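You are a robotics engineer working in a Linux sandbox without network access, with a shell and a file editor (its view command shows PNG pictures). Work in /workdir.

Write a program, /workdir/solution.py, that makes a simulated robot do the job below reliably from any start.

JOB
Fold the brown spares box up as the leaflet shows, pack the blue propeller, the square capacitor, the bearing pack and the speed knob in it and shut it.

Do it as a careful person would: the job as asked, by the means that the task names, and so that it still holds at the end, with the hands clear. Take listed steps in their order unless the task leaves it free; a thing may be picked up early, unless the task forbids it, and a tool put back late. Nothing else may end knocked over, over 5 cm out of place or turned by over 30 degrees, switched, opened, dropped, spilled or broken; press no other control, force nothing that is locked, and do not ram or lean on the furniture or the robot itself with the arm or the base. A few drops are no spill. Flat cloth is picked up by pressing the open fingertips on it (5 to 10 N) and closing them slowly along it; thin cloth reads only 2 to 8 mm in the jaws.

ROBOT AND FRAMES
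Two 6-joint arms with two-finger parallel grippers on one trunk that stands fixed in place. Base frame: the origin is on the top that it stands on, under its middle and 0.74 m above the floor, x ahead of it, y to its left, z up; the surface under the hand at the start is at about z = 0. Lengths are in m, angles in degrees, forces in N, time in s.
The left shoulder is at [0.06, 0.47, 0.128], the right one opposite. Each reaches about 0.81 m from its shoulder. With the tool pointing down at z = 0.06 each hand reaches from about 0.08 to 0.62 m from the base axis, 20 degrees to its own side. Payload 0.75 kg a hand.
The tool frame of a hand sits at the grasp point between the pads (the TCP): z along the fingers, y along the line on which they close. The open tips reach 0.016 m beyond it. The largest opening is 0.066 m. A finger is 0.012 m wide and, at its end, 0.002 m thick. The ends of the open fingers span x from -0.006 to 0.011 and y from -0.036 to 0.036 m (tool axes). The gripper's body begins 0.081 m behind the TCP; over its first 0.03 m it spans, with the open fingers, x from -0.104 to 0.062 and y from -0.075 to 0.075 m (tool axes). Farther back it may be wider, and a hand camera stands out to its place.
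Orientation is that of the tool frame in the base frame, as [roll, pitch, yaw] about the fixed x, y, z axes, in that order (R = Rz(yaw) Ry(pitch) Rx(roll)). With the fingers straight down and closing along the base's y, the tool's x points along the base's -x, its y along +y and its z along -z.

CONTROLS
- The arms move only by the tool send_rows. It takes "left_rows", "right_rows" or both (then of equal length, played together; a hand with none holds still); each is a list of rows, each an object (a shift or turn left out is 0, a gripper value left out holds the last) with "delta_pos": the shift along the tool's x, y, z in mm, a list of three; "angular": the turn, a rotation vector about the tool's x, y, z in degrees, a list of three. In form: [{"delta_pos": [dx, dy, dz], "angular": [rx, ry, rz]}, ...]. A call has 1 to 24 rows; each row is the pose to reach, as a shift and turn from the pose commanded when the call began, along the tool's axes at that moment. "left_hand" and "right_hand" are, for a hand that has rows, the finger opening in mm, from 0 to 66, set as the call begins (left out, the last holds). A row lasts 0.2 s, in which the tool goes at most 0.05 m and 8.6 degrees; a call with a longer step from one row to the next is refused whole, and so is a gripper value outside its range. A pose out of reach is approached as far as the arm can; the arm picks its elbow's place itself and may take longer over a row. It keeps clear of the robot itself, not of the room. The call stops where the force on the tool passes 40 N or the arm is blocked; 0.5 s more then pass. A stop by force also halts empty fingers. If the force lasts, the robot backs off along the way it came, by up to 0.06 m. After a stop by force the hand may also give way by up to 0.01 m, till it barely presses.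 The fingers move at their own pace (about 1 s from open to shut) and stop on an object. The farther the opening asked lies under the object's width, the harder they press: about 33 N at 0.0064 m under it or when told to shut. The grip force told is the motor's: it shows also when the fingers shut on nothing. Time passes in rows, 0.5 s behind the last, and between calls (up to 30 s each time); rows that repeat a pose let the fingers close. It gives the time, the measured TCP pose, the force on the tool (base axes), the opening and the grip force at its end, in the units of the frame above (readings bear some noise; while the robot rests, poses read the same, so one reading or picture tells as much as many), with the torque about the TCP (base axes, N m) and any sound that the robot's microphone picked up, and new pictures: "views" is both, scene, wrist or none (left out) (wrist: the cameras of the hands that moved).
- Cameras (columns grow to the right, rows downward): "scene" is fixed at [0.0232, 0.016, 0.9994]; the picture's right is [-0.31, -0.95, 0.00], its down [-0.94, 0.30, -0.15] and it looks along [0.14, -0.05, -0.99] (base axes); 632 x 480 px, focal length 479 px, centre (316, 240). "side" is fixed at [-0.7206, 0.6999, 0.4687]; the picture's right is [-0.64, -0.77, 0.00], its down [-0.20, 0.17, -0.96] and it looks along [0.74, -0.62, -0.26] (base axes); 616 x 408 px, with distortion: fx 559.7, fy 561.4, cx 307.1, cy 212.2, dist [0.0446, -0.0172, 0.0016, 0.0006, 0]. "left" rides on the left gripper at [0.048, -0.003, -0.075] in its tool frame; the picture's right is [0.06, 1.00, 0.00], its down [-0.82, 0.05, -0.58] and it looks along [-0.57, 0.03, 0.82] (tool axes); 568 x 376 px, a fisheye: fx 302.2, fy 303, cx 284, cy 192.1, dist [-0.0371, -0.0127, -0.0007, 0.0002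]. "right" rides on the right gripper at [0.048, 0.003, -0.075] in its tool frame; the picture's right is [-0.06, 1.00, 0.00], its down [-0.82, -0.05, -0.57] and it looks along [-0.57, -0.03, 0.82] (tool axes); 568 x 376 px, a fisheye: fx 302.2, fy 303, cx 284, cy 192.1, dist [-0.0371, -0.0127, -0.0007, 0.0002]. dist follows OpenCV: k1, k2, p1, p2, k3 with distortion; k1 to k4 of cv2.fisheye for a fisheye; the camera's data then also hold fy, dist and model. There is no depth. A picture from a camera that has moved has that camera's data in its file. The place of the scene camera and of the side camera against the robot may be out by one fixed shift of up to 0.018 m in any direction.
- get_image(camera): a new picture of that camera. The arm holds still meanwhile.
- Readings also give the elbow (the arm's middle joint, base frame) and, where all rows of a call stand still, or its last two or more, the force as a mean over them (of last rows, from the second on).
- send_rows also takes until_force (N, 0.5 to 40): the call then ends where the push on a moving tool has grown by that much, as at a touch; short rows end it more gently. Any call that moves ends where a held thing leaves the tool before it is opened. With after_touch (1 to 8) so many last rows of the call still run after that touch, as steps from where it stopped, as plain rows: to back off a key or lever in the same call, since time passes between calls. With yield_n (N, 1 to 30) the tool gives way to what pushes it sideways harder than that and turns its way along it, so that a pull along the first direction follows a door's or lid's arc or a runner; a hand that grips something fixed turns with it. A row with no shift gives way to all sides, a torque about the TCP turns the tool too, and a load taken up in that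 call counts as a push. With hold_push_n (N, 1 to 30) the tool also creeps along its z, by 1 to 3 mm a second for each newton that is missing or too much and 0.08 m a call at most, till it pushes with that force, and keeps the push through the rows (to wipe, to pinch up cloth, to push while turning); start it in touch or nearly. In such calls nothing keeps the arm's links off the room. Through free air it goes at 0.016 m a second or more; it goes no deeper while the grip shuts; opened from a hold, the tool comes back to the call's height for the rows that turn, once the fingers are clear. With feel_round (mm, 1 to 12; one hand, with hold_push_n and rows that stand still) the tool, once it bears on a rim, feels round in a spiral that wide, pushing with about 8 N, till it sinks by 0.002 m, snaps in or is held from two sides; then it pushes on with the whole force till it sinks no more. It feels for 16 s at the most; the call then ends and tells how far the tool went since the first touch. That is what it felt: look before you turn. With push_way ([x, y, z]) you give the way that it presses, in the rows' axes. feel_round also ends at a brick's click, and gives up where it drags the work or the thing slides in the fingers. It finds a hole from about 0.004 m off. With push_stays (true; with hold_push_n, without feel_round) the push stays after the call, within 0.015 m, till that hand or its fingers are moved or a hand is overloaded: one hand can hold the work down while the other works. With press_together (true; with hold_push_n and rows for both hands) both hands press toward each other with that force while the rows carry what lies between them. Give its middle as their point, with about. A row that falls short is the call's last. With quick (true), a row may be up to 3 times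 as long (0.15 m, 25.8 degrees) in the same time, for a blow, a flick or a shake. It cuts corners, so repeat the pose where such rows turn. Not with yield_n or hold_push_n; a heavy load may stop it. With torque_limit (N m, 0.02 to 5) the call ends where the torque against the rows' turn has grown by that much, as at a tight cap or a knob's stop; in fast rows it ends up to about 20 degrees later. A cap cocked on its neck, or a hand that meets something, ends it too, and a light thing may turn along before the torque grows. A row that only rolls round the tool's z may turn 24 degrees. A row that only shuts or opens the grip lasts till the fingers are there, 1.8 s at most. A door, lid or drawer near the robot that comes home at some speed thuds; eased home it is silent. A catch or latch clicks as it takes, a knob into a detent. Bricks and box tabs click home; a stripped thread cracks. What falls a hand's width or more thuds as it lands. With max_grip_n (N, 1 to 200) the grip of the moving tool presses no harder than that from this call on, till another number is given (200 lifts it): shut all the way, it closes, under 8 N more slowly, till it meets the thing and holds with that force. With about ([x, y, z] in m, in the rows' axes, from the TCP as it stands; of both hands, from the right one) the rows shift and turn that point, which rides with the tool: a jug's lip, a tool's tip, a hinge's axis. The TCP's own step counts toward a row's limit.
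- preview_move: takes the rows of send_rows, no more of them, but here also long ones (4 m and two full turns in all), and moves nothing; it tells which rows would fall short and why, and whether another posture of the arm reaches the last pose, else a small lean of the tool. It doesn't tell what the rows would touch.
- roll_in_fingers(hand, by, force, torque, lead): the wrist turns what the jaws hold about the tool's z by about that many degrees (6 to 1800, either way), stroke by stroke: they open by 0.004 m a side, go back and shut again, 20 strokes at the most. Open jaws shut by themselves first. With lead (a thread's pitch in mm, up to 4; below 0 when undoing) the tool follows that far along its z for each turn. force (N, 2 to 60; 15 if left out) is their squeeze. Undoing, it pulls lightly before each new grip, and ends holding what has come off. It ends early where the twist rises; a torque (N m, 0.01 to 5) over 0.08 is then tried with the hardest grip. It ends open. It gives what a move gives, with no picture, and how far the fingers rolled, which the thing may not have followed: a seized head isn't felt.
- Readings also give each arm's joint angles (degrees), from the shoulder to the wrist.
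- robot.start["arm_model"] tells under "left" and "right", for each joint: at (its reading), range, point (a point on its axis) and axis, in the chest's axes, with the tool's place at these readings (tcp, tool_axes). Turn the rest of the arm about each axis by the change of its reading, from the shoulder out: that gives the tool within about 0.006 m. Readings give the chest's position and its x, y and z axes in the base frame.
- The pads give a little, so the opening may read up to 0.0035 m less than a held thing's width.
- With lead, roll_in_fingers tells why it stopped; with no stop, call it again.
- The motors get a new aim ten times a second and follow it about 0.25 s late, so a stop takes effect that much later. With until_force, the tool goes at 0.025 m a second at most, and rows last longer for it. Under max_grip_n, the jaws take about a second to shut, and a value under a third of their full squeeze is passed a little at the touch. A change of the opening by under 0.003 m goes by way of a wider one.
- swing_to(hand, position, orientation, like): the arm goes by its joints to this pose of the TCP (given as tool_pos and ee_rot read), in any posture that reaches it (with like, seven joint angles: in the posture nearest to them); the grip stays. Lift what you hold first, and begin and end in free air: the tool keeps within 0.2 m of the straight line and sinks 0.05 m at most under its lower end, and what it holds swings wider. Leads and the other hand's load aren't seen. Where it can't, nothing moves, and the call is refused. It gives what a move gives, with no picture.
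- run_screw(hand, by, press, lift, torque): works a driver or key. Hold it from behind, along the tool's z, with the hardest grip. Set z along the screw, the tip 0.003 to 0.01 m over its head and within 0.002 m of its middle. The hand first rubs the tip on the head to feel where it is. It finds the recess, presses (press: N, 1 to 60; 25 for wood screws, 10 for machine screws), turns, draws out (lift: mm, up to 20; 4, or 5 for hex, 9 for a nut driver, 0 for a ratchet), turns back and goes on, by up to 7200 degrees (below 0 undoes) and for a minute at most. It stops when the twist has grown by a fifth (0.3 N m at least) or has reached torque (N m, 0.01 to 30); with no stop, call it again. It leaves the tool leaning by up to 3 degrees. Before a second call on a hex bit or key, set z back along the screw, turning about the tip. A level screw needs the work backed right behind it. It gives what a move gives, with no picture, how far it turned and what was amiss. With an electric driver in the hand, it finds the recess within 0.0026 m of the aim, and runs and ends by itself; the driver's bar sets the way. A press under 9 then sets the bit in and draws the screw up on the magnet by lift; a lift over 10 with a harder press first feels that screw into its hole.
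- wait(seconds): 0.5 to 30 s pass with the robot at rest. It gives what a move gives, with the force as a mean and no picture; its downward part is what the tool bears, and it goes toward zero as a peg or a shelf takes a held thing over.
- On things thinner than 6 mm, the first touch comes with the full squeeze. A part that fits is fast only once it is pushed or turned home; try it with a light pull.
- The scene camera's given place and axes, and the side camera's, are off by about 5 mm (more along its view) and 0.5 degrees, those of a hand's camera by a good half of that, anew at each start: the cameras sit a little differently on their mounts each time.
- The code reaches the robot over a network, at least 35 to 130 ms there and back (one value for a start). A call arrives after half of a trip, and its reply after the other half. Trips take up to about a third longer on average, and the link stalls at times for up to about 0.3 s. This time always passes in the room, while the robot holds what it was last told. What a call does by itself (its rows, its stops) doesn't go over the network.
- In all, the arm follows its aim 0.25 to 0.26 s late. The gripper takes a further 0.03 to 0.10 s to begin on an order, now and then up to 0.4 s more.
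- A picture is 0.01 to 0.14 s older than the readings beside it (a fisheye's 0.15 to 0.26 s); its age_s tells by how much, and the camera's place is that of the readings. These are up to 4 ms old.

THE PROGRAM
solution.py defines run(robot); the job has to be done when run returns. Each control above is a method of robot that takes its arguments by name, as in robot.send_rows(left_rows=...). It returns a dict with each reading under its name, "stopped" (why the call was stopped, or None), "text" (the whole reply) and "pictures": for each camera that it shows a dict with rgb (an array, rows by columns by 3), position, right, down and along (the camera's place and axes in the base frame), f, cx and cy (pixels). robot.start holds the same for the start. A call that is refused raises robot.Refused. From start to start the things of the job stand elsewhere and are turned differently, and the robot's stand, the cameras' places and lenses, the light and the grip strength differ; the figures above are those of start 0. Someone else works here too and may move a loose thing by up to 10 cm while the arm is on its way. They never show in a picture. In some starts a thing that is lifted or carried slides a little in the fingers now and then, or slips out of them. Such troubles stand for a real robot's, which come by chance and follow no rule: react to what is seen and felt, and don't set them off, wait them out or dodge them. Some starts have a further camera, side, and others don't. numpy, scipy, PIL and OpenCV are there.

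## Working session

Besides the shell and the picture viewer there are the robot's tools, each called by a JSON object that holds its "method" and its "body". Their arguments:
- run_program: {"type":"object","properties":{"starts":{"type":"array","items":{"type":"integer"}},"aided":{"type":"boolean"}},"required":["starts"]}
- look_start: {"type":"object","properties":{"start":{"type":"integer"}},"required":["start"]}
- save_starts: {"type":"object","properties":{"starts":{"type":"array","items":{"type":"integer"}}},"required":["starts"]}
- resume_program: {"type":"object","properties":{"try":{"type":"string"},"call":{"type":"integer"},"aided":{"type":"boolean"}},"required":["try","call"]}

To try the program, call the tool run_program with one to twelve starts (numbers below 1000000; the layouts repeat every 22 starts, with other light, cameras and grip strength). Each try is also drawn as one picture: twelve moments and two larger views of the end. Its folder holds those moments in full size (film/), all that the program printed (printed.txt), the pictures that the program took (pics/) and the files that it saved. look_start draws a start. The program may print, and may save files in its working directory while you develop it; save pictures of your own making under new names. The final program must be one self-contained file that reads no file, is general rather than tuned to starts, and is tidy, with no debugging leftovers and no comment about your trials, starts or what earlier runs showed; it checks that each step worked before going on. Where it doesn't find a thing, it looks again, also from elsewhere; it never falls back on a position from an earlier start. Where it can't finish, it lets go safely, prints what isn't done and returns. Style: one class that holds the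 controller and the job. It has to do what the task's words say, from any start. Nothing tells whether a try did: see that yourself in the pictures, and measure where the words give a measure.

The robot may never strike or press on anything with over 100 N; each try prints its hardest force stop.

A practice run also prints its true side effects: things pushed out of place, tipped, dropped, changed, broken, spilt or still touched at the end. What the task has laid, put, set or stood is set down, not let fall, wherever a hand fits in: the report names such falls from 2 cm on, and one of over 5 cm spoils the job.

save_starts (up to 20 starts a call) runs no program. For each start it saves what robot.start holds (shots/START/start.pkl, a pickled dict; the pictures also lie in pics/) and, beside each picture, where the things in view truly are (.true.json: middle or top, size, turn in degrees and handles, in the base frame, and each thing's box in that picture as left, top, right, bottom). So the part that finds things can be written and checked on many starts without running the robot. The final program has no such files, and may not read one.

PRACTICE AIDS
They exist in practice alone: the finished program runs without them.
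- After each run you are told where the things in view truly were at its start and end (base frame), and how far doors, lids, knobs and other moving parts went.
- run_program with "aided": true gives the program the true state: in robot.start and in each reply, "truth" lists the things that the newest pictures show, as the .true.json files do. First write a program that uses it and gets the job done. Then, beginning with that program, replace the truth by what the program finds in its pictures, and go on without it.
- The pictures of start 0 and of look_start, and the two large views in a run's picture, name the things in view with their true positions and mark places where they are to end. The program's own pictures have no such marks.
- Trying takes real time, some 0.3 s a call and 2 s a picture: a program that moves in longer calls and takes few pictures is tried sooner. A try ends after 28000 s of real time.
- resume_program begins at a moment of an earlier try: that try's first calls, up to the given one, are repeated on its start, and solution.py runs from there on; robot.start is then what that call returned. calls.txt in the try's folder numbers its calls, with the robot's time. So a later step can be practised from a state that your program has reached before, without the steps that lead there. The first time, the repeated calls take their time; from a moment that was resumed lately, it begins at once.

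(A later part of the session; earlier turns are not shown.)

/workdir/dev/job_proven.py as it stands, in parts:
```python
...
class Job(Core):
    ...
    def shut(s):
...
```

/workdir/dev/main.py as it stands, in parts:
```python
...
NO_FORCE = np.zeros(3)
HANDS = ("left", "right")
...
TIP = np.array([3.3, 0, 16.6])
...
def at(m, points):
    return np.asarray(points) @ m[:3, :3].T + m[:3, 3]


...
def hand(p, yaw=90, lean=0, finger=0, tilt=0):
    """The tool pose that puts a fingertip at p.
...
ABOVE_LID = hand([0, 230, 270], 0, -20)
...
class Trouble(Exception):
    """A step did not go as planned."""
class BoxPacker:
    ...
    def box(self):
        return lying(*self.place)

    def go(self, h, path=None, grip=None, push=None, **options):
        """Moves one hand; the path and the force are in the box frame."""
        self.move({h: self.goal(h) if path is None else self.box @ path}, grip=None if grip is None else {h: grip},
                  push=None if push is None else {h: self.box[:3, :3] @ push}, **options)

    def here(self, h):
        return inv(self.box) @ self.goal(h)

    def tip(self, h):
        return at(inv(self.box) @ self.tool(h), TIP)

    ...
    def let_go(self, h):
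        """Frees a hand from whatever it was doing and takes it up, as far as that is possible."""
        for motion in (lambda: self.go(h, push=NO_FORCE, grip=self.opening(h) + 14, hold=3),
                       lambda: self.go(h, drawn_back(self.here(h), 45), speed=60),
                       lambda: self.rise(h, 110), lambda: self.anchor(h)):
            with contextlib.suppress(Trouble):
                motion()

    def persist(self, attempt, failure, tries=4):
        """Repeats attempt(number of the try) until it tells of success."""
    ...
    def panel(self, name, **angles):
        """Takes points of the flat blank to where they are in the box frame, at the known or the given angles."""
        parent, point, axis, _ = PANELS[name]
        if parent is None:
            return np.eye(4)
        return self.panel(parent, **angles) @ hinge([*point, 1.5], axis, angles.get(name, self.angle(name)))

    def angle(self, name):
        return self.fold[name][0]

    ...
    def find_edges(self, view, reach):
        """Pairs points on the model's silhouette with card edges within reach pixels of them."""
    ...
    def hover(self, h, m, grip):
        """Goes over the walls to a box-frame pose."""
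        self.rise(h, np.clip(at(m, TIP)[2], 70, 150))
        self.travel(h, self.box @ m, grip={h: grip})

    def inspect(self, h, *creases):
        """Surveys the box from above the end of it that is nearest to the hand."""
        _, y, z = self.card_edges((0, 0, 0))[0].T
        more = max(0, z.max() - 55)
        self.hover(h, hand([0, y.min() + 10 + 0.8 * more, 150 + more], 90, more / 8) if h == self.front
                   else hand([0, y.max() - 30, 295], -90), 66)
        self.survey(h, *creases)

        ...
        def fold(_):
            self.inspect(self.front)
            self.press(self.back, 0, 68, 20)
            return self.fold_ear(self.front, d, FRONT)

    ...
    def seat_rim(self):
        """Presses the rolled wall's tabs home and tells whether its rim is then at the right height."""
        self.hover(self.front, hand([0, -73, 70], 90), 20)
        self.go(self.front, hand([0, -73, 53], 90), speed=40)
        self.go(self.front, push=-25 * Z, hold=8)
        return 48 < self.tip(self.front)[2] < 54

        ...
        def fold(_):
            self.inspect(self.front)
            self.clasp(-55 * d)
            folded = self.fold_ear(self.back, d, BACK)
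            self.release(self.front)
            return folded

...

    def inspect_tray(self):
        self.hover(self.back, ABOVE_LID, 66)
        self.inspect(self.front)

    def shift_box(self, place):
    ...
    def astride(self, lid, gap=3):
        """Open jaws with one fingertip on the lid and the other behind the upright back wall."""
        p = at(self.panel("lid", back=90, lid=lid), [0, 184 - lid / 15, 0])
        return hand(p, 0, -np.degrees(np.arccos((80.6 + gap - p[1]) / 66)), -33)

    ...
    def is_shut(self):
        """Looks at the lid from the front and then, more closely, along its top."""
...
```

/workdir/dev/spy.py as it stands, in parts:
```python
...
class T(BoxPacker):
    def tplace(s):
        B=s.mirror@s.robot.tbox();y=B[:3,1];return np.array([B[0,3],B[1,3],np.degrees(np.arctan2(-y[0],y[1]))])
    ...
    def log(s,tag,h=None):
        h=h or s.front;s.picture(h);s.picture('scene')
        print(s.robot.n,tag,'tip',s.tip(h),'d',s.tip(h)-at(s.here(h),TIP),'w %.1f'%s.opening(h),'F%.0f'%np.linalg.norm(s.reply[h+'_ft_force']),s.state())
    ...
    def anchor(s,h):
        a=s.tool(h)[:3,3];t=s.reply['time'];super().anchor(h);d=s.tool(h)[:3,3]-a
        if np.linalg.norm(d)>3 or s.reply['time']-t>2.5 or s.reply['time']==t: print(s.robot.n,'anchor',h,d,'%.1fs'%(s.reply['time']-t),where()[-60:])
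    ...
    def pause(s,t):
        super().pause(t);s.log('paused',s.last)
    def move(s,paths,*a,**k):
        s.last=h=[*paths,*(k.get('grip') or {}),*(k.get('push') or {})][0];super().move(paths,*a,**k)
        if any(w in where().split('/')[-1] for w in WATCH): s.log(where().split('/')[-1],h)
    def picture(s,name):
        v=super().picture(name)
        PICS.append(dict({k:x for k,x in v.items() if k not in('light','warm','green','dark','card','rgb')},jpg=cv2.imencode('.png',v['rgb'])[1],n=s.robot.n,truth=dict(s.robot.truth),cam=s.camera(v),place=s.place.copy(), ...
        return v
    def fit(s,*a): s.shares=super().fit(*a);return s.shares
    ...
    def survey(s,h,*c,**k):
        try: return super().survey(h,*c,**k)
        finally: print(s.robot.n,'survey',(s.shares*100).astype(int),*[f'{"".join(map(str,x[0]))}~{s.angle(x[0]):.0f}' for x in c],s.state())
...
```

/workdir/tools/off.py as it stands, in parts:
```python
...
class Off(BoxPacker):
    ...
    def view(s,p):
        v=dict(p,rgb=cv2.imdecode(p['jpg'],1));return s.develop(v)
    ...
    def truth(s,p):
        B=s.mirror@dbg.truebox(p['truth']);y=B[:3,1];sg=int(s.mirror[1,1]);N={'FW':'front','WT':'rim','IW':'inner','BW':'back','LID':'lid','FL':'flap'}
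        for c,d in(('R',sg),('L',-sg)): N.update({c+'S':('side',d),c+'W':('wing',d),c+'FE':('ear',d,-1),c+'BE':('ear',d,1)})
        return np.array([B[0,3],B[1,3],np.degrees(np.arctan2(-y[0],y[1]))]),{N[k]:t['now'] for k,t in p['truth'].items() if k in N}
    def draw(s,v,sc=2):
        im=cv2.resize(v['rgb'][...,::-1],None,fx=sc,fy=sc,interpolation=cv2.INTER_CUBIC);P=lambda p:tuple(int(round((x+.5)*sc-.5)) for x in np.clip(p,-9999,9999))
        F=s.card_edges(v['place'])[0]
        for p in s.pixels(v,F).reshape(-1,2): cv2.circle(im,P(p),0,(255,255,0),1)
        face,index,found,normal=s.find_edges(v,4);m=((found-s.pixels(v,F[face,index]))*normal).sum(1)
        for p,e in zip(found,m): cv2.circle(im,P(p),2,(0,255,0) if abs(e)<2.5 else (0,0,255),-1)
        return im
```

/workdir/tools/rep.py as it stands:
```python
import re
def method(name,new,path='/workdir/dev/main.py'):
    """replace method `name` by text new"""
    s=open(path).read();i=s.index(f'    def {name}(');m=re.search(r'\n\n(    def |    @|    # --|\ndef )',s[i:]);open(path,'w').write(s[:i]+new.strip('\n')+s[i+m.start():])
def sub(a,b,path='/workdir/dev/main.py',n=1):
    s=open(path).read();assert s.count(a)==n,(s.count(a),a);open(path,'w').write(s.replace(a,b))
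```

View /workdir/view/a.png

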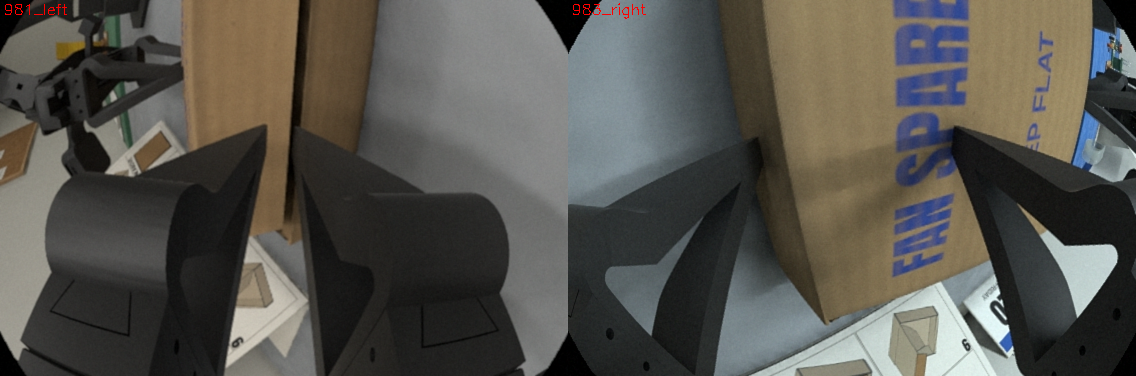

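```bash
cd /workdir && cat tools/off.py; grep -h "shut_lid:13" runs/07[5-8]*/out.txt | grep -E "LID=(6[5-9]|7[0-4])" | cut -c1-150 | head; ls runs | tail -40 | tr '\n' ' '
```

```text
# offline helpers on a run's pics.pkl
import sys,pickle,glob,os;sys.path[:0]=['/workdir/dev']
from spy import *
import dbg
class Off(BoxPacker):
    def __init__(s,run):
        s.dir=sorted(glob.glob(f'/workdir/runs/{run}*'))[-1];d=pickle.load(open(s.dir+'/pics.pkl','rb'));s.__dict__.update(d);s.bare=np.zeros(BENCH.shape[:2],bool)
    def view(s,p):
        v=dict(p,rgb=cv2.imdecode(p['jpg'],1));return s.develop(v)
    def at_n(s,n): return next(p for p in s.pics if p['n']>=n)
    def truth(s,p):
        B=s.mirror@dbg.truebox(p['truth']);y=B[:3,1];sg=int(s.mirror[1,1]);N={'FW':'front','WT':'rim','IW':'inner','BW':'back','LID':'lid','FL':'flap'}
        for c,d in(('R',sg),('L',-sg)): N.update({c+'S':('side',d),c+'W':('wing',d),c+'FE':('ear',d,-1),c+'BE':('ear',d,1)})
        return np.array([B[0,3],B[1,3],np.degrees(np.arctan2(-y[0],y[1]))]),{N[k]:t['now'] for k,t in p['truth'].items() if k in N}
    def draw(s,v,sc=2):
        im=cv2.resize(v['rgb'][...,::-1],None,fx=sc,fy=sc,interpolation=cv2.INTER_CUBIC);P=lambda p:tuple(int(round((x+.5)*sc-.5)) for x in np.clip(p,-9999,9999))
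        F=s.card_edges(v['place'])[0]
        for p in s.pixels(v,F).reshape(-1,2): cv2.circle(im,P(p),0,(255,255,0),1)
        face,index,found,normal=s.find_edges(v,4);m=((found-s.pixels(v,F[face,index]))*normal).sum(1)
        for p,e in zip(found,m): cv2.circle(im,P(p),2,(0,255,0) if abs(e)<2.5 else (0,0,255),-1)
        return im
081_start114 081_start115 081_start116 081_start117 081_start118 081_start119 081_start120 082_start121 082_start122 082_start123 082_start124 082_start125 082_start126 082_start127 082_start128 082_start129 082_start130 082_start131 083_start124 083_start126 083_start130 084_start126 085_start126 086_start142 086_start143 086_start144 086_start145 086_start146 086_start147 086_start148 086_start149 086_start150 086_start151 086_start152 086_start153 087_start147 087_start151 088_start151 089_start151 090_start151 
```

```bash
cd /workdir && cat > /tmp/e.py <<'E'
from rep import *
method('shut_lid','''    @staticmethod
    def before(*points, opening=0):
        """Front-hand poses that put the upper fingertip at these (y, z), pointing at the front of the box."""
        return [hand([0, y, z], 0, 52, opening / 2) for y, z in points]

    def lid_turn(self):
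        """How far the lid has come round from lying open; 180 is shut."""
        return self.angle("back") + self.angle("lid")

    def swing_lid(self):
        """The back hand brings the back wall up and the lid most of the way over, and ends astride them."""
        def behind(back, lid, radius, lean, opening=0):
            return hand(at(self.panel("lid", back=back, lid=lid), [0, 127.1 + radius, 0]), 0, lean, -opening / 2)

        h, back = self.back, min(self.angle("back"), 30)
        if self.lid_turn() < 75:
            self.go(h, grip=0)
            self.go(h, [behind(back, -10, 175, -24), behind(back, -10, 135, -40)])
            self.go(h, [behind(60, 10, 125, -40), behind(85, 12, 115, -35), behind(88, 28, 80, -37)], speed=70)
            self.go(h, behind(90, 40, 45, -38, 66), speed=50, grip=66)
        else:
            self.go(h, [hand([0, 175, 170], 0, -30, -33), hand([0, 140, 80], 0, -48, -33)])
        self.go(h, [self.astride(44, 10), self.astride(53), self.astride(62)], speed=35)

    def tuck_flap(self):
        """The front hand sees how high the lid stands, pushes the middle of the flap in and leads it past the rim."""
        f, h = self.front, self.back
        self.go(f, self.before((-98, 84)), speed=50, grip=0)
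        self.go(h, self.astride(69), speed=20, push=-2 * Z, hold=2)
        self.fold["back"][0], self.fold["lid"][0] = 90, max(69, self.lid_turn() - 90)
        self.fit([self.picture(f)], [(self.fold["lid"], 4)], (40, 24, 12, 6))
        _, y, z = at(self.panel("lid"), [0, 275, 1.5])
        z = max(z - 20, 56)
        self.go(f, self.before((-95, z), (y - 3, z)), speed=30, push=3 * Y)
        self.move({f: self.box @ self.before((-68, 56)), h: self.box @ self.astride(83, 1)}, speed=20)
        self.go(f, self.before((-75, 59), (-100, 80)), push=NO_FORCE)

    def shut_lid(self, number):
        """Shuts the lid from wherever it stands; while it is wide open, the front hand holds the box by the rim."""
        f, h = self.front, self.back
        if number and self.is_shut():
            return True
        self.inspect_tray()
        if not number:
            self.seat_rim()
        self.hover(f, *self.before((-120, 100)), 10)
        if self.lid_turn() < 145:
            self.go(f, self.before((-110, 80), (-86, 55), (-75, 55), (-75, 51), opening=10), speed=30)
            self.go(f, push=-16 * Z)
            self.swing_lid()
            self.go(f, push=NO_FORCE)
            self.go(f, self.before((-85, 55), (-100, 65), opening=10), speed=50)
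        else:
            self.swing_lid()
        self.tuck_flap()
        self.go(h, self.astride(90, 1), speed=20, push=-4 * Z)
        if self.tip(h)[2] > at(self.here(h), TIP)[2] + 3 + 2 * number:
            raise Trouble("the lid does not go down")
        self.pause(15)
        self.hover(h, ABOVE_LID, 66)
        self.pause(8)
        return self.is_shut()
''')
method('is_shut','''    def is_shut(self):
        """Looks at the lid from the front and then, more closely, along its top."""
        self.fold["flap"][0] = 86
        self.inspect(self.front, ("back", 88, 20, 90), ("lid", 92, 0, 90))
        if self.lid_turn() > 160:
            self.hover(self.back, hand([0, 140, 60], -90, -25), 66)
            self.survey(self.back, ("lid", 92, 70, 90))
        return self.lid_turn() > 177
''')
E
tools/py /tmp/e.py; cat >> dev/spy.py <<'E'
def at918(s):
    s.place=s.tplace()+[.3,0,1]
def newtuck(s):
    at918(s);s.tuck_flap();print('lid est',s.angle('lid'));s.go(s.back,s.astride(90,1),speed=20,push=-4*Z);s.log('down',s.back)
def sprung(s):
    at918(s);[s.let_go(h) for h in HANDS];s.persist(lambda n:s.shut_lid(n+1),'no',2)
def jam(s):
    at918(s);f,h=s.front,s.back
    s.go(h,push=-2*Z);s.go(f,s.before((-63,89),opening=10),speed=30,push=3*Y);s.move({f:s.box@s.before((-68,60),opening=10),h:s.box@s.astride(83,1)},speed=20)
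    s.go(f,s.before((-75,62),(-100,80),opening=10),push=NO_FORCE);s.go(h,s.astride(90,1),speed=20,push=-4*Z);s.log('jam',h)
    [s.let_go(h) for h in HANDS];s.persist(lambda n:s.shut_lid(n+1),'no',2)
E
tools/m "12,11,load='087_start151',sync=918,pre=newtuck,watch=['tuck_flap']"
```

```text
(no output)
```

{"method": "resume_program", "body": {"try": "086_start151", "call": 918, "aided": true}}

```text
start 151: the program ran to its end; ended at 1464 s after 15 calls; force stops 1, the hardest at 41 N; side effects: spares box back is still touched; spares box lid is still touched; spares box flap is still touched; picture: runs/091_start151/film.png
truly, at the start (base frame, m): brown spares box middle [0.171, -0.1, 0.002], turned 157.0 degrees; blue propeller middle [0.342, 0.261, 0.01], turned 103.0 degrees; brown spares box inside top [0.171, -0.101, 0.003], turned 157.0 degrees; square capacitor middle [0.369, 0.151, 0.009], turned -81.0 degrees; bearing pack middle [0.066, 0.211, 0.009], turned -20.0 degrees; speed knob middle [0.152, 0.255, 0.009], turned 121.0 degrees; brown spares box left front ear middle [0.315, -0.047, 0.002], turned to -0.0 degrees (shut 90.0, open 0.0); brown spares box wall top middle [0.224, 0.02, 0.002], turned to -0.0 degrees (shut 90.0, open 0.0); brown spares box inner wall middle [0.234, 0.045, 0.002], turned to 0.0 degrees (shut 90.0, open 0.0); brown spares box front wall middle [0.213, -0.005, 0.002], turned to -0.0 degrees (shut 90.0, open 0.0); leaflet middle [0.461, -0.124, 0.133], turned -97.0 degrees; brown spares box left side middle [0.273, -0.144, 0.002], turned to 0.0 degrees (shut 90.0, open 0.0); brown spares box right front ear middle [0.112, 0.041, 0.002], turned to -0.0 degrees (shut 90.0, open 0.0); brown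 spares box right side middle [0.07, -0.055, 0.002], turned to 0.0 degrees (shut 90.0, open 0.0); brown spares box left back ear middle [0.232, -0.238, 0.002], turned to 0.0 degrees (shut 90.0, open 0.0); brown spares box back wall middle [0.13, -0.194, 0.002], turned to -0.0 degrees (shut 90.0, open 0.0)
truly, at the end (base frame, m): brown spares box middle [0.186, 0.031, 0.002], turned 179.0 degrees; blue propeller middle [0.15, 0.027, 0.013], turned -125.0 degrees; square capacitor middle [0.241, 0.054, 0.012], turned 1.0 degrees; bearing pack middle [0.236, 0.003, 0.012], turned -2.0 degrees; brown spares box lid flap middle [0.187, 0.102, 0.068], turned to 73.3 degrees (shut 90.0, open 0.0); brown spares box back wall middle [0.185, -0.05, 0.026], turned to 86.0 degrees (shut 90.0, open 0.0); brown spares box wall top middle [0.187, 0.107, 0.05], turned to 90.3 degrees (shut 90.0, open 0.0); brown spares box lid middle [0.186, 0.02, 0.067], turned to 80.3 degrees (shut 90.0, open 0.0); brown spares box left back ear middle [0.245, -0.046, 0.026], turned to 89.3 degrees (shut 90.0, open 0.0); brown spares box front wall middle [0.187, 0.11, 0.026], turned to 89.4 degrees (shut 90.0, open 0.0); brown spares box right back ear middle [0.125, -0.045, 0.026], turned to 89.3 degrees (shut 90.0, open 0.0); brown spares box right front ear middle [0.129, 0.107, 0.026], turned to 89.6 degrees (shut 90.0, open 0.0); brown spares box left lid wing middle [0.268, 0.026, 0.05], turned to 90.2 degrees (shut 90.0, open 0.0); brown spares box right lid wing middle [0.104, 0.029, 0.05], turned to 89.4 degrees (shut 90.0, open 0.0); brown spares box left side middle [0.273, 0.029, 0.026], turned to 89.4 degrees (shut 90.0, open 0.0); brown spares box right side middle [0.099, 0.032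, 0.026], turned to 89.4 degrees (shut 90.0, open 0.0)
truly, parts that move: brown spares box left front ear turns from 90 (shut) to 0 (open) degrees: -0 at the start, -0 to -0 on the way, -0 at the end; brown spares box wall top turns from 90 (shut) to 0 (open) degrees: -0 at the start, -0 to 90.3 on the way, 90.3 at the end; brown spares box inner wall turns from 90 (shut) to 0 (open) degrees: 0 at the start, 0 to 0 on the way, 0 at the end; brown spares box front wall turns from 90 (shut) to 0 (open) degrees: -0 at the start, -0 to 89.4 on the way, 89.4 at the end; brown spares box left side turns from 90 (shut) to 0 (open) degrees: 0 at the start, 0 to 89.4 on the way, 89.4 at the end; brown spares box right front ear turns from 90 (shut) to 0 (open) degrees: -0 at the start, -0 to 89.6 on the way, 89.6 at the end; brown spares box right side turns from 90 (shut) to 0 (open) degrees: 0 at the start, 0 to 89.4 on the way, 89.4 at the end; brown spares box left back ear turns from 90 (shut) to 0 (open) degrees: 0 at the start, 0 to 93.2 on the way, 89.3 at the end
```

```bash
cd /workdir && tools/o; tools/m "12,11,load='087_start151',sync=918,pre=sprung,watch=['tuck_flap','swing_lid','shut_lid']"
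```

```text
== 091_start151
{'left_ft_force': [0.9, -0.2, -3.9], 'left_width': 0.0093, 'right_ft_force': [-0.4, -4.8, 2.9], 'right_width': 0.0659}
920 sync tip [  -0.5 -101.9   83.1] d [0. 0. 0.] w 9.3 F4 err [0.2 0.1 1.2] fFE=90 WT=90 IW=93 FW=89 fS=89 nFE=90 nS=89 fBE=93 BW=91 fW=90 FL=76 LID=72 nW=90 nBE=94
922 sync tip [ 2.5 56.2 49.1] d [0. 0. 0.] w 65.9 F6 err [0.2 0.1 1.2] 
925 tuck_flap:1310 tip [  0.6 -94.8  88.9] d [0.6 3.2 4.9] w 0.0 F4 err [0.4 0.  1. ] 
928 tuck_flap:1311 tip [-1.4 56.7 46.7] d [-1.4 -0.5 -3.1] w 65.9 F5 err [1.  0.3 1.1] 
932 tuck_flap:1316 tip [ -0.5 -60.2  85.9] d [-0.5  1.9  3.7] w 0.0 F12 err [ 0.8 -0.2  0.9] fBE=89 BW=86 LID=80 nBE=89
   TEXT 933 ['stopped in row 7 (right hand): the force on the tool passed its limit at 41 N (the reading'] tuck_flap:1317 [-0.7, 3.2, 2.2] [1.1, -2.7, 2.3]
FAIL @ 933   File "/workdir/dev/spy.py", line 129, in newtuck;  line 1317, in tuck_flap;  File "/workdir/dev/spy.py", line 45, in move;  line 352, in move;  line 370, in play;main.Trouble: stopped in row 7 (right hand): the force on the tool passed  [tuck_flap:1317];
11:55:07
```

{"method": "resume_program", "body": {"try": "086_start151", "call": 918, "aided": true}}

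```text
start 151: the program ran to its end; ended at 1553 s after 84 calls; force stops 0; side effects: none; picture: runs/092_start151/film.png
truly, at the start (base frame, m): brown spares box middle [0.171, -0.1, 0.002], turned 157.0 degrees; blue propeller middle [0.342, 0.261, 0.01], turned 103.0 degrees; brown spares box inside top [0.171, -0.101, 0.003], turned 157.0 degrees; square capacitor middle [0.369, 0.151, 0.009], turned -81.0 degrees; bearing pack middle [0.066, 0.211, 0.009], turned -20.0 degrees; speed knob middle [0.152, 0.255, 0.009], turned 121.0 degrees; brown spares box left front ear middle [0.315, -0.047, 0.002], turned to -0.0 degrees (shut 90.0, open 0.0); brown spares box wall top middle [0.224, 0.02, 0.002], turned to -0.0 degrees (shut 90.0, open 0.0); brown spares box inner wall middle [0.234, 0.045, 0.002], turned to 0.0 degrees (shut 90.0, open 0.0); brown spares box front wall middle [0.213, -0.005, 0.002], turned to -0.0 degrees (shut 90.0, open 0.0); leaflet middle [0.461, -0.124, 0.133], turned -97.0 degrees; brown spares box left side middle [0.273, -0.144, 0.002], turned to 0.0 degrees (shut 90.0, open 0.0); brown spares box right front ear middle [0.112, 0.041, 0.002], turned to -0.0 degrees (shut 90.0, open 0.0); brown spares box right side middle [0.07, -0.055, 0.002], turned to 0.0 degrees (shut 90.0, open 0.0); brown spares box left back ear middle [0.232, -0.238, 0.002], turned to 0.0 degrees (shut 90.0, open 0.0); brown spares box back wall middle [0.13, -0.194, 0.002], turned to -0.0 degrees (shut 90.0, open 0.0)
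truly, at the end (base frame, m): brown spares box middle [0.184, 0.036, 0.002], turned 179.0 degrees; blue propeller middle [0.149, 0.032, 0.013], turned -125.0 degrees; brown spares box inside top [0.184, 0.035, 0.003], turned 179.0 degrees; square capacitor middle [0.239, 0.059, 0.012], turned 0.0 degrees; bearing pack middle [0.235, 0.008, 0.012], turned -3.0 degrees; brown spares box back wall middle [0.182, -0.044, 0.026], turned to 87.8 degrees (shut 90.0, open 0.0); brown spares box left back ear middle [0.242, -0.04, 0.026], turned to 91.7 degrees (shut 90.0, open 0.0); brown spares box lid middle [0.184, 0.03, 0.046], turned to 94.7 degrees (shut 90.0, open 0.0); brown spares box left lid wing middle [0.266, 0.03, 0.028], turned to 90.5 degrees (shut 90.0, open 0.0); brown spares box right lid wing middle [0.102, 0.034, 0.028], turned to 89.7 degrees (shut 90.0, open 0.0); brown spares box wall top middle [0.186, 0.112, 0.05], turned to 90.3 degrees (shut 90.0, open 0.0); brown spares box right side middle [0.098, 0.038, 0.026], turned to 89.8 degrees (shut 90.0, open 0.0); brown spares box left side middle [0.271, 0.034, 0.026], turned to 89.7 degrees (shut 90.0, open 0.0); brown spares box inner wall middle [0.186, 0.109, 0.026], turned to 88.8 degrees (shut 90.0, open 0.0); brown spares box lid flap middle [0.186, 0.104, 0.023], turned to 85.0 degrees (shut 90.0, open 0.0); brown spares box front wall middle [0.186, 0.116, 0.026], turned to 89.4 degrees (shut 90.0, open 0.0)
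truly, parts that move: brown spares box left front ear turns from 90 (shut) to 0 (open) degrees: -0 at the start, -0 to -0 on the way, -0 at the end; brown spares box wall top turns from 90 (shut) to 0 (open) degrees: -0 at the start, -0 to 90.3 on the way, 90.3 at the end; brown spares box inner wall turns from 90 (shut) to 0 (open) degrees: 0 at the start, 0 to 88.9 on the way, 88.8 at the end; brown spares box front wall turns from 90 (shut) to 0 (open) degrees: -0 at the start, -0 to 89.5 on the way, 89.4 at the end; brown spares box left side turns from 90 (shut) to 0 (open) degrees: 0 at the start, 0 to 89.7 on the way, 89.7 at the end; brown spares box right front ear turns from 90 (shut) to 0 (open) degrees: -0 at the start, -0 to 89.6 on the way, 89.6 at the end; brown spares box right side turns from 90 (shut) to 0 (open) degrees: 0 at the start, 0 to 89.8 on the way, 89.8 at the end; brown spares box left back ear turns from 90 (shut) to 0 (open) degrees: 0 at the start, 0 to 93.2 on the way, 91.7 at the end
```

```bash
cd /workdir && tools/o; tools/m "12,11,load='087_start151',sync=918,pre=jam,watch=['tuck_flap','swing_lid','shut_lid']"
```

```text
== 092_start151
{'left_ft_force': [0.9, -0.2, -3.9], 'left_width': 0.0093, 'right_ft_force': [-0.4, -4.8, 2.9], 'right_width': 0.0659}
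920 sync tip [  -0.5 -101.9   83.1] d [0. 0. 0.] w 9.3 F4 err [0.2 0.1 1.2] fFE=90 WT=90 IW=93 FW=89 fS=89 nFE=90 nS=89 fBE=93 BW=91 fW=90 FL=76 LID=72 nW=90 nBE=94
922 sync tip [ 2.5 56.2 49.1] d [0. 0. 0.] w 65.9 F6 err [0.2 0.1 1.2] 
925 anchor left [-1.4 -3.6 -3.6] 0.8s let_go:426
929 anchor right [ 3.1 -0.   7. ] 0.8s let_go:426
935 survey [90 87] back~28 lid~92 err [0.7 2.5 0.8] BW=68 LID=50
943 survey [78 95] err [0.9 2.7 0.7] IW=89 BW=49 LID=41
948 shut_lid:1330 tip [ -1.3 -78.   48.3] d [-1.3  0.   1.3] w 10.6 F5 err [0.8 2.4 0.6] 
951 shut_lid:1331 tip [ -1.6 -78.2  46.9] d [-1.6 -0.1 -0.2] w 12.8 F15 err [0.8 2.4 0.6] 
954 swing_lid:1304 tip [ -1.5 162.7  55.9] d [-1.5  0.6  0.5] w 65.9 F2 err [1.  2.4 0.7] 
957 swing_lid:1305 tip [-0.4 58.4 54.9] d [-0.4 -0.   0.6] w 65.9 F5 err [0.9 2.8 0.6] BW=90 LID=62
960 shut_lid:1333 tip [ -1.8 -77.9  47.6] d [-1.8  0.2  0.6] w 11.2 F6 err [0.9 2.6 0.7] 
963 shut_lid:1334 tip [  -0.1 -103.1   59.7] d [-0.1 -0.1 -1.4] w 10.2 F4 err [1.  3.1 0.6] 
966 tuck_flap:1310 tip [ -0.  -97.8  84.3] d [-0.   0.2  0.3] w 0.0 F4 err [1.  3.4 0.5] 
969 tuck_flap:1311 tip [-0.2 57.  50.1] d [-0.2 -0.2  0.3] w 65.9 F5 err [1.  3.5 0.6] LID=70
973 tuck_flap:1316 tip [ -1.2 -62.9  80.4] d [-1.2 -0.3 -0.5] w 0.0 F8 err [0.9 3.5 0.7] FL=110
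976 tuck_flap:1317 tip [ -0.1 -68.3  55.9] d [-0.1 -0.3 -0.1] w 0.0 F3 err [1.1 3.9 0.5] FL=108 LID=83
979 tuck_flap:1318 tip [   0.2 -100.5   78.4] d [ 0.2 -0.5 -1.6] w 0.0 F5 err [1.1 4.  0.5] FL=95
982 shut_lid:1338 tip [-0.2 53.9 31.7] d [-0.2 -1.   0.1] w 65.9 F6 err [1.1 4.2 0.5] FL=87 LID=92
985 paused tip [-0.7 55.  30.3] d [-0.7  0.1 -1.3] w 65.9 F6 err [1.3 4.1 0.5] 
991 paused tip [  1.2 230.3 272.4] d [1.2 0.3 2.4] w 65.9 F1 err [1.5 3.5 0.3] BW=88
997 survey [94 98] back~87 lid~90 err [0.8 2.4 0.6] 
1002 survey [97 98] lid~92 err [1.4 2.7 0.6] 
11:57:27
```

{"method": "resume_program", "body": {"try": "086_start151", "call": 918, "aided": true}}

```text
start 151: the program ran to its end; ended at 1563 s after 92 calls; force stops 0; side effects: none; picture: runs/093_start151/film.png
truly, at the start (base frame, m): brown spares box middle [0.171, -0.1, 0.002], turned 157.0 degrees; blue propeller middle [0.342, 0.261, 0.01], turned 103.0 degrees; brown spares box inside top [0.171, -0.101, 0.003], turned 157.0 degrees; square capacitor middle [0.369, 0.151, 0.009], turned -81.0 degrees; bearing pack middle [0.066, 0.211, 0.009], turned -20.0 degrees; speed knob middle [0.152, 0.255, 0.009], turned 121.0 degrees; brown spares box left front ear middle [0.315, -0.047, 0.002], turned to -0.0 degrees (shut 90.0, open 0.0); brown spares box wall top middle [0.224, 0.02, 0.002], turned to -0.0 degrees (shut 90.0, open 0.0); brown spares box inner wall middle [0.234, 0.045, 0.002], turned to 0.0 degrees (shut 90.0, open 0.0); brown spares box front wall middle [0.213, -0.005, 0.002], turned to -0.0 degrees (shut 90.0, open 0.0); leaflet middle [0.461, -0.124, 0.133], turned -97.0 degrees; brown spares box left side middle [0.273, -0.144, 0.002], turned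 to 0.0 degrees (shut 90.0, open 0.0); brown spares box right front ear middle [0.112, 0.041, 0.002], turned to -0.0 degrees (shut 90.0, open 0.0); brown spares box right side middle [0.07, -0.055, 0.002], turned to 0.0 degrees (shut 90.0, open 0.0); brown spares box left back ear middle [0.232, -0.238, 0.002], turned to 0.0 degrees (shut 90.0, open 0.0); brown spares box back wall middle [0.13, -0.194, 0.002], turned to -0.0 degrees (shut 90.0, open 0.0)
truly, at the end (base frame, m): brown spares box middle [0.182, 0.036, 0.002], turned 179.0 degrees; blue propeller middle [0.147, 0.032, 0.013], turned -125.0 degrees; brown spares box inside top [0.182, 0.035, 0.003], turned 179.0 degrees; square capacitor middle [0.237, 0.059, 0.012], turned 1.0 degrees; bearing pack middle [0.233, 0.009, 0.012], turned -3.0 degrees; brown spares box back wall middle [0.181, -0.044, 0.026], turned to 87.5 degrees (shut 90.0, open 0.0); brown spares box left back ear middle [0.24, -0.041, 0.026], turned to 89.4 degrees (shut 90.0, open 0.0); brown spares box lid middle [0.182, 0.029, 0.046], turned to 94.8 degrees (shut 90.0, open 0.0); brown spares box right lid wing middle [0.1, 0.033, 0.028], turned to 89.0 degrees (shut 90.0, open 0.0); brown spares box left lid wing middle [0.264, 0.03, 0.028], turned to 89.7 degrees (shut 90.0, open 0.0); brown spares box wall top middle [0.184, 0.112, 0.05], turned to 90.0 degrees (shut 90.0, open 0.0); brown spares box right side middle [0.095, 0.038, 0.026], turned to 89.7 degrees (shut 90.0, open 0.0); brown spares box left side middle [0.269, 0.035, 0.026], turned to 89.7 degrees (shut 90.0, open 0.0); brown spares box inner wall middle [0.184, 0.108, 0.026], turned to 89.1 degrees (shut 90.0, open 0.0); brown spares box lid flap middle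 [0.183, 0.104, 0.024], turned to 84.8 degrees (shut 90.0, open 0.0); brown spares box front wall middle [0.184, 0.116, 0.026], turned to 89.4 degrees (shut 90.0, open 0.0)
truly, parts that move: brown spares box left front ear turns from 90 (shut) to 0 (open) degrees: -0 at the start, -0 to -0 on the way, -0 at the end; brown spares box wall top turns from 90 (shut) to 0 (open) degrees: -0 at the start, -0 to 90.3 on the way, 90 at the end; brown spares box inner wall turns from 90 (shut) to 0 (open) degrees: 0 at the start, 0 to 89.1 on the way, 89.1 at the end; brown spares box front wall turns from 90 (shut) to 0 (open) degrees: -0 at the start, -0 to 89.5 on the way, 89.4 at the end; brown spares box left side turns from 90 (shut) to 0 (open) degrees: 0 at the start, 0 to 89.7 on the way, 89.7 at the end; brown spares box right front ear turns from 90 (shut) to 0 (open) degrees: -0 at the start, -0 to 89.6 on the way, 89.6 at the end; brown spares box right side turns from 90 (shut) to 0 (open) degrees: 0 at the start, 0 to 89.7 on the way, 89.7 at the end; brown spares box left back ear turns from 90 (shut) to 0 (open) degrees: 0 at the start, 0 to 94.2 on the way, 89.4 at the end
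```

```bash
cd /workdir && tools/o
```

```text
== 093_start151
{'left_ft_force': [0.9, -0.2, -3.9], 'left_width': 0.0093, 'right_ft_force': [-0.4, -4.8, 2.9], 'right_width': 0.0659}
920 sync tip [  -0.5 -101.9   83.1] d [0. 0. 0.] w 9.3 F4 err [0.2 0.1 1.2] fFE=90 WT=90 IW=93 FW=89 fS=89 nFE=90 nS=89 fBE=93 BW=91 fW=90 FL=76 LID=72 nW=90 nBE=94
922 sync tip [ 2.5 56.2 49.1] d [0. 0. 0.] w 65.9 F6 err [0.2 0.1 1.2] 
929 jam tip [-0.3 51.7 35. ] d [-0.3 -3.2  3.4] w 65.9 F15 err [1.  4.3 0.9] FL=32 LID=86
937 anchor right [1.6 0.6 4.5] 0.8s let_go:426
943 survey [96 95] back~33 lid~90 err [0.4 2.7 0.7] IW=89 fBE=89 BW=62 FL=51 LID=58
951 survey [70 73] err [0.8 2.1 0.5] BW=52 LID=53 nBE=89
956 shut_lid:1330 tip [  0.2 -78.   48.3] d [0.2 0.1 1.2] w 10.2 F3 err [0.7 2.1 0.5] 
959 shut_lid:1331 tip [  0.  -78.7  46.9] d [ 0.  -0.6 -0.2] w 12.8 F15 err [0.8 2.1 0.5] 
962 swing_lid:1304 tip [ -0.1 162.   56.4] d [-0.1 -0.1  0.9] w 65.9 F2 err [1.  2.1 0.6] 
965 swing_lid:1305 tip [-0.5 58.6 54.8] d [-0.5  0.2  0.6] w 65.9 F5 err [1.1 2.1 0.5] BW=86 LID=69
968 shut_lid:1333 tip [ -0.5 -77.7  47.8] d [-0.5  0.3  0.8] w 10.6 F5 err [1.1 2.2 0.5] 
971 shut_lid:1334 tip [   0.2 -103.5   60.8] d [ 0.2 -0.4 -0.3] w 10.2 F5 err [1.1 2.3 0.6] 
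974 tuck_flap:1310 tip [  0.1 -97.9  83.3] d [ 0.1  0.1 -0.7] w 0.0 F3 err [1.1 2.3 0.5] 
977 tuck_flap:1311 tip [-0.3 57.5 48.3] d [-0.3  0.3 -1.5] w 65.9 F5 err [1.1 2.3 0.6] LID=78
981 tuck_flap:1316 tip [ -0.8 -63.5  79.2] d [-0.8 -0.6 -1. ] w 0.0 F9 err [1.1 2.1 0.5] FL=94
984 tuck_flap:1317 tip [ -0.4 -67.7  56.1] d [-0.4  0.3  0.1] w 0.0 F3 err [1.  2.4 0.5] FL=91 LID=86
987 tuck_flap:1318 tip [   0.  -100.2   80.1] d [ 0.  -0.2  0.1] w 0.0 F4 err [0.8 2.6 0.5] 
990 shut_lid:1338 tip [-0.4 53.1 31.4] d [-0.4 -1.8 -0.2] w 65.9 F6 err [0.6 3.7 0.3] FL=86 LID=94
993 paused tip [-0.8 53.8 30.2] d [-0.8 -1.1 -1.4] w 65.9 F8 err [0.8 3.4 0.3] 
999 paused tip [  0.9 230.6 271.5] d [0.9 0.6 1.5] w 65.9 F3 err [ 1.4  3.7 -0. ] 
1005 survey [95 98] back~87 lid~90 err [0.7 2.5 0.7] 
1010 survey [97 98] lid~92 err [1.3 2.8 0.7] 
12:00:06
```

```bash
cd /workdir && cat > /tmp/t.py <<'E'
from off import *
ims=[]
for r in ('091','092','093'):
    o=Off(r)
    p=[p for p in o.pics if 'tuck_flap:1313' in p['where']][0]
    v=o.view(p);o.place=v['place'];o.fold={k:a.copy() for k,a in p['fold'].items()}
    T=o.truth(p)[1];print(r,{k:T[k] for k in('back','lid','flap')},{k:o.angle(k) for k in('back','lid','flap')})
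    for reach in (40,24,12,6):
        f=o.find_edges(v,reach);o.fit([v],[(o.fold['lid'],4)],(reach,));print(reach,len(f[0]),o.angle('lid'))
    ims.append(np.hstack([o.draw(v,1),cv2.cvtColor(np.uint8(127+127*v['card']),cv2.COLOR_GRAY2BGR)]))
cv2.imwrite('view/a.png',np.vstack(ims))
E
tools/py /tmp/t.py
```

```text
091 {'back': 90.6, 'lid': 74.2, 'flap': 75.6} {'back': np.float64(90.0), 'lid': np.float64(69.0), 'flap': np.float64(77.04303036856193)}
40 107 69.34597532218534
24 104 69.36179834892584
12 104 69.3245072416096
6 100 69.14101876882363
092 {'back': 90.3, 'lid': 69.5, 'flap': 75.6} {'back': np.float64(90.0), 'lid': np.float64(69.0), 'flap': np.float64(86.0)}
40 55 69.65260895529231
24 64 69.65684920786701
12 63 69.65897108760291
6 62 69.66347469990987
093 {'back': 85.7, 'lid': 77.5, 'flap': 50.9} {'back': np.float64(90.0), 'lid': np.float64(69.0), 'flap': np.float64(86.0)}
40 49 70.15421844438336
24 104 70.10738395027502
12 100 69.97365467150979
6 66 69.9632010268787
```

View /workdir/view/a.png

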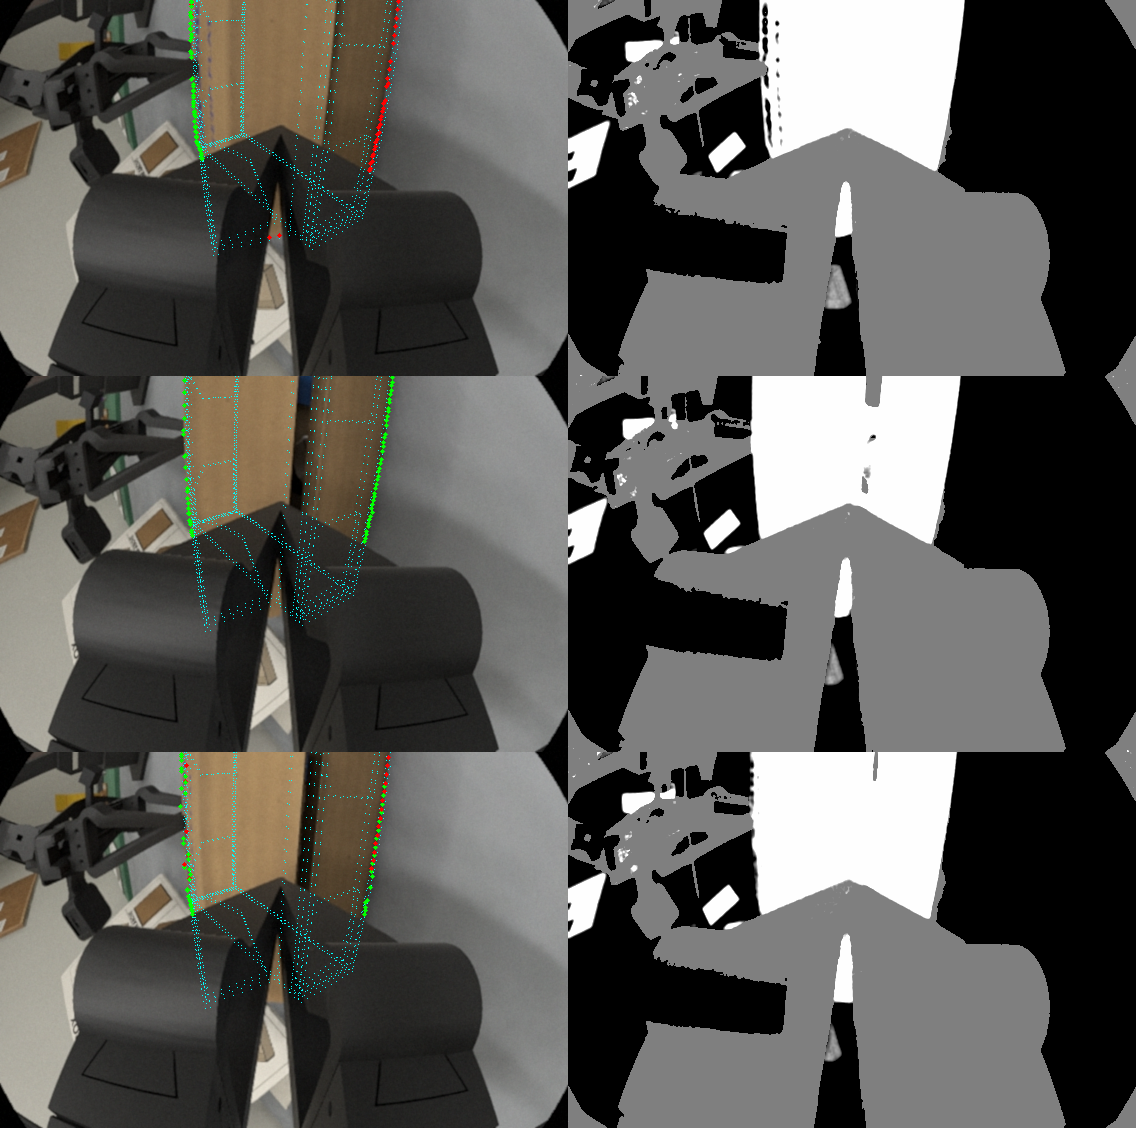

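```bash
cd /workdir && cat > /tmp/e.py <<'E'
from rep import *
sub('''        self.go(f, self.before((-98, 84)), speed=50, grip=0)
''','''        self.go(f, self.before((-105, 35)), speed=50, grip=0)
''')
sub('''self.before((-95, z), (y - 3, z)), speed=30, push=3 * Y)''','''self.before((-103, z), (y - 3, z)), speed=30, push=3 * Y)''')
sub('''self.before((-85, 55), (-100, 65), opening=10), speed=50)''','''self.before((-85, 55), (-100, 60), opening=10), speed=50)''')
sub('''    def inspect_tray(self):
        self.hover(self.back, ABOVE_LID, 66)
        self.inspect(self.front)
''','''    def inspect_tray(self, *creases):
        self.hover(self.back, ABOVE_LID, 66)
        self.inspect(self.front, *creases)
''')
sub('''        if number and self.is_shut():
            return True
        self.inspect_tray()
        if not number:
            self.seat_rim()
''','''        if not number:
            self.inspect_tray()
            self.seat_rim()
        elif self.is_shut():
            return True
        elif self.lid_turn() < 145:
            self.inspect_tray(("back", 48, 10, 60), ("lid", 42, 0, 70))
        self.hover(h, ABOVE_LID, 66)
''')
E
tools/py /tmp/e.py; cat >> dev/spy.py <<'E'
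def at918(s):
    s.place=s.tplace()+[.3,0,1];[s.anchor(h) for h in HANDS]
def biased(b):
    def f(s):
        at918(s);s.go(s.front,s.before((-105,60)),speed=50)
        s.astride=lambda lid,gap=3:BoxPacker.astride(s,lid+b*(lid<80),gap)
        s.tuck_flap();print('lid est',s.angle('lid'));s.go(s.back,s.astride(90,1),speed=20,push=-4*Z);s.log('down',s.back)
    return f
def ajar(s):
    at918(s);s.go(s.front,s.before((-105,60)),speed=50);s.tuck_flap()
    [s.let_go(h) for h in HANDS];s.persist(lambda n:s.shut_lid(n+1),'no',2)
E
tools/m "12,11,load='087_start151',sync=918,pre=biased(4),watch=['tuck_flap']"
```

```text
(no output)
```

{"method": "resume_program", "body": {"try": "086_start151", "call": 918, "aided": true}}

```text
start 151: the program ran to its end; ended at 1471 s after 26 calls; force stops 0; side effects: spares box lid is still touched; picture: runs/094_start151/film.png
truly, at the start (base frame, m): brown spares box middle [0.171, -0.1, 0.002], turned 157.0 degrees; blue propeller middle [0.342, 0.261, 0.01], turned 103.0 degrees; brown spares box inside top [0.171, -0.101, 0.003], turned 157.0 degrees; square capacitor middle [0.369, 0.151, 0.009], turned -81.0 degrees; bearing pack middle [0.066, 0.211, 0.009], turned -20.0 degrees; speed knob middle [0.152, 0.255, 0.009], turned 121.0 degrees; brown spares box left front ear middle [0.315, -0.047, 0.002], turned to -0.0 degrees (shut 90.0, open 0.0); brown spares box wall top middle [0.224, 0.02, 0.002], turned to -0.0 degrees (shut 90.0, open 0.0); brown spares box inner wall middle [0.234, 0.045, 0.002], turned to 0.0 degrees (shut 90.0, open 0.0); brown spares box front wall middle [0.213, -0.005, 0.002], turned to -0.0 degrees (shut 90.0, open 0.0); leaflet middle [0.461, -0.124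, 0.133], turned -97.0 degrees; brown spares box left side middle [0.273, -0.144, 0.002], turned to 0.0 degrees (shut 90.0, open 0.0); brown spares box right front ear middle [0.112, 0.041, 0.002], turned to -0.0 degrees (shut 90.0, open 0.0); brown spares box right side middle [0.07, -0.055, 0.002], turned to 0.0 degrees (shut 90.0, open 0.0); brown spares box left back ear middle [0.232, -0.238, 0.002], turned to 0.0 degrees (shut 90.0, open 0.0); brown spares box back wall middle [0.13, -0.194, 0.002], turned to -0.0 degrees (shut 90.0, open 0.0)
truly, at the end (base frame, m): brown spares box middle [0.186, 0.034, 0.002], turned 179.0 degrees; blue propeller middle [0.15, 0.03, 0.013], turned -125.0 degrees; brown spares box inside top [0.186, 0.032, 0.003], turned 179.0 degrees; square capacitor middle [0.24, 0.057, 0.012], turned 1.0 degrees; bearing pack middle [0.236, 0.006, 0.012], turned -2.0 degrees; brown spares box back wall middle [0.185, -0.047, 0.026], turned to 87.6 degrees (shut 90.0, open 0.0); brown spares box wall top middle [0.187, 0.11, 0.05], turned to 90.2 degrees (shut 90.0, open 0.0); brown spares box lid middle [0.185, 0.027, 0.047], turned to 94.1 degrees (shut 90.0, open 0.0); brown spares box left back ear middle [0.244, -0.043, 0.026], turned to 89.6 degrees (shut 90.0, open 0.0); brown spares box front wall middle [0.187, 0.113, 0.026], turned to 89.4 degrees (shut 90.0, open 0.0); brown spares box inner wall middle [0.187, 0.106, 0.026], turned to 88.9 degrees (shut 90.0, open 0.0); brown spares box lid flap middle [0.186, 0.101, 0.026], turned to 85.6 degrees (shut 90.0, open 0.0); brown spares box right front ear middle [0.129, 0.11, 0.026], turned to 89.6 degrees (shut 90.0, open 0.0); brown spares box left lid wing middle [0.267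, 0.028, 0.029], turned to 90.5 degrees (shut 90.0, open 0.0); brown spares box right lid wing middle [0.103, 0.03, 0.029], turned to 89.7 degrees (shut 90.0, open 0.0); brown spares box left side middle [0.272, 0.032, 0.026], turned to 89.5 degrees (shut 90.0, open 0.0)
truly, parts that move: brown spares box left front ear turns from 90 (shut) to 0 (open) degrees: -0 at the start, -0 to -0 on the way, -0 at the end; brown spares box wall top turns from 90 (shut) to 0 (open) degrees: -0 at the start, -0 to 90.3 on the way, 90.2 at the end; brown spares box inner wall turns from 90 (shut) to 0 (open) degrees: 0 at the start, 0 to 88.9 on the way, 88.9 at the end; brown spares box front wall turns from 90 (shut) to 0 (open) degrees: -0 at the start, -0 to 89.4 on the way, 89.4 at the end; brown spares box left side turns from 90 (shut) to 0 (open) degrees: 0 at the start, 0 to 89.5 on the way, 89.5 at the end; brown spares box right front ear turns from 90 (shut) to 0 (open) degrees: -0 at the start, -0 to 89.6 on the way, 89.6 at the end; brown spares box right side turns from 90 (shut) to 0 (open) degrees: 0 at the start, 0 to 89.5 on the way, 89.5 at the end; brown spares box left back ear turns from 90 (shut) to 0 (open) degrees: 0 at the start, 0 to 93.2 on the way, 89.6 at the end
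```

```bash
cd /workdir && tools/o; tools/m "12,11,load='087_start151',sync=918,pre=ajar,watch=['tuck_flap','swing_lid','shut_lid']"
```

```text
== 094_start151
{'left_ft_force': [0.9, -0.2, -3.9], 'left_width': 0.0093, 'right_ft_force': [-0.4, -4.8, 2.9], 'right_width': 0.0659}
920 sync tip [  -0.5 -101.9   83.1] d [0. 0. 0.] w 9.3 F4 err [0.2 0.1 1.2] fFE=90 WT=90 IW=93 FW=89 fS=89 nFE=90 nS=89 fBE=93 BW=91 fW=90 FL=76 LID=72 nW=90 nBE=94
922 sync tip [ 2.5 56.2 49.1] d [0. 0. 0.] w 65.9 F6 err [0.2 0.1 1.2] 
928 tuck_flap:1310 tip [   1.4 -105.6   35.1] d [ 1.4 -0.6  0.1] w 0.0 F3 err [0.5 0.4 1. ] 
931 tuck_flap:1311 tip [ 1.1 56.3 47.8] d [ 1.1 -0.4  0.7] w 65.9 F5 err [0.9 0.6 1. ] 
935 tuck_flap:1316 tip [ -1.7 -66.2  69.3] d [-1.7  0.1 -0.2] w 0.0 F6 err [1.  0.8 0.9] FL=99
938 tuck_flap:1317 tip [ -0.8 -67.7  56. ] d [-0.8  0.3 -0. ] w 0.0 F1 err [0.6 2.7 0.7] LID=82
941 tuck_flap:1318 tip [   0.  -100.    79.3] d [ 0.  -0.  -0.7] w 0.0 F4 err [0.5 2.8 0.7] FL=92 LID=86
lid est 74.34415896420347
944 down tip [ 0.4 55.  31.5] d [ 0.4  0.1 -0.1] w 65.9 F5 err [0.7 2.7 0.6] IW=89 fBE=90 BW=88 FL=86 LID=94
12:01:41
```

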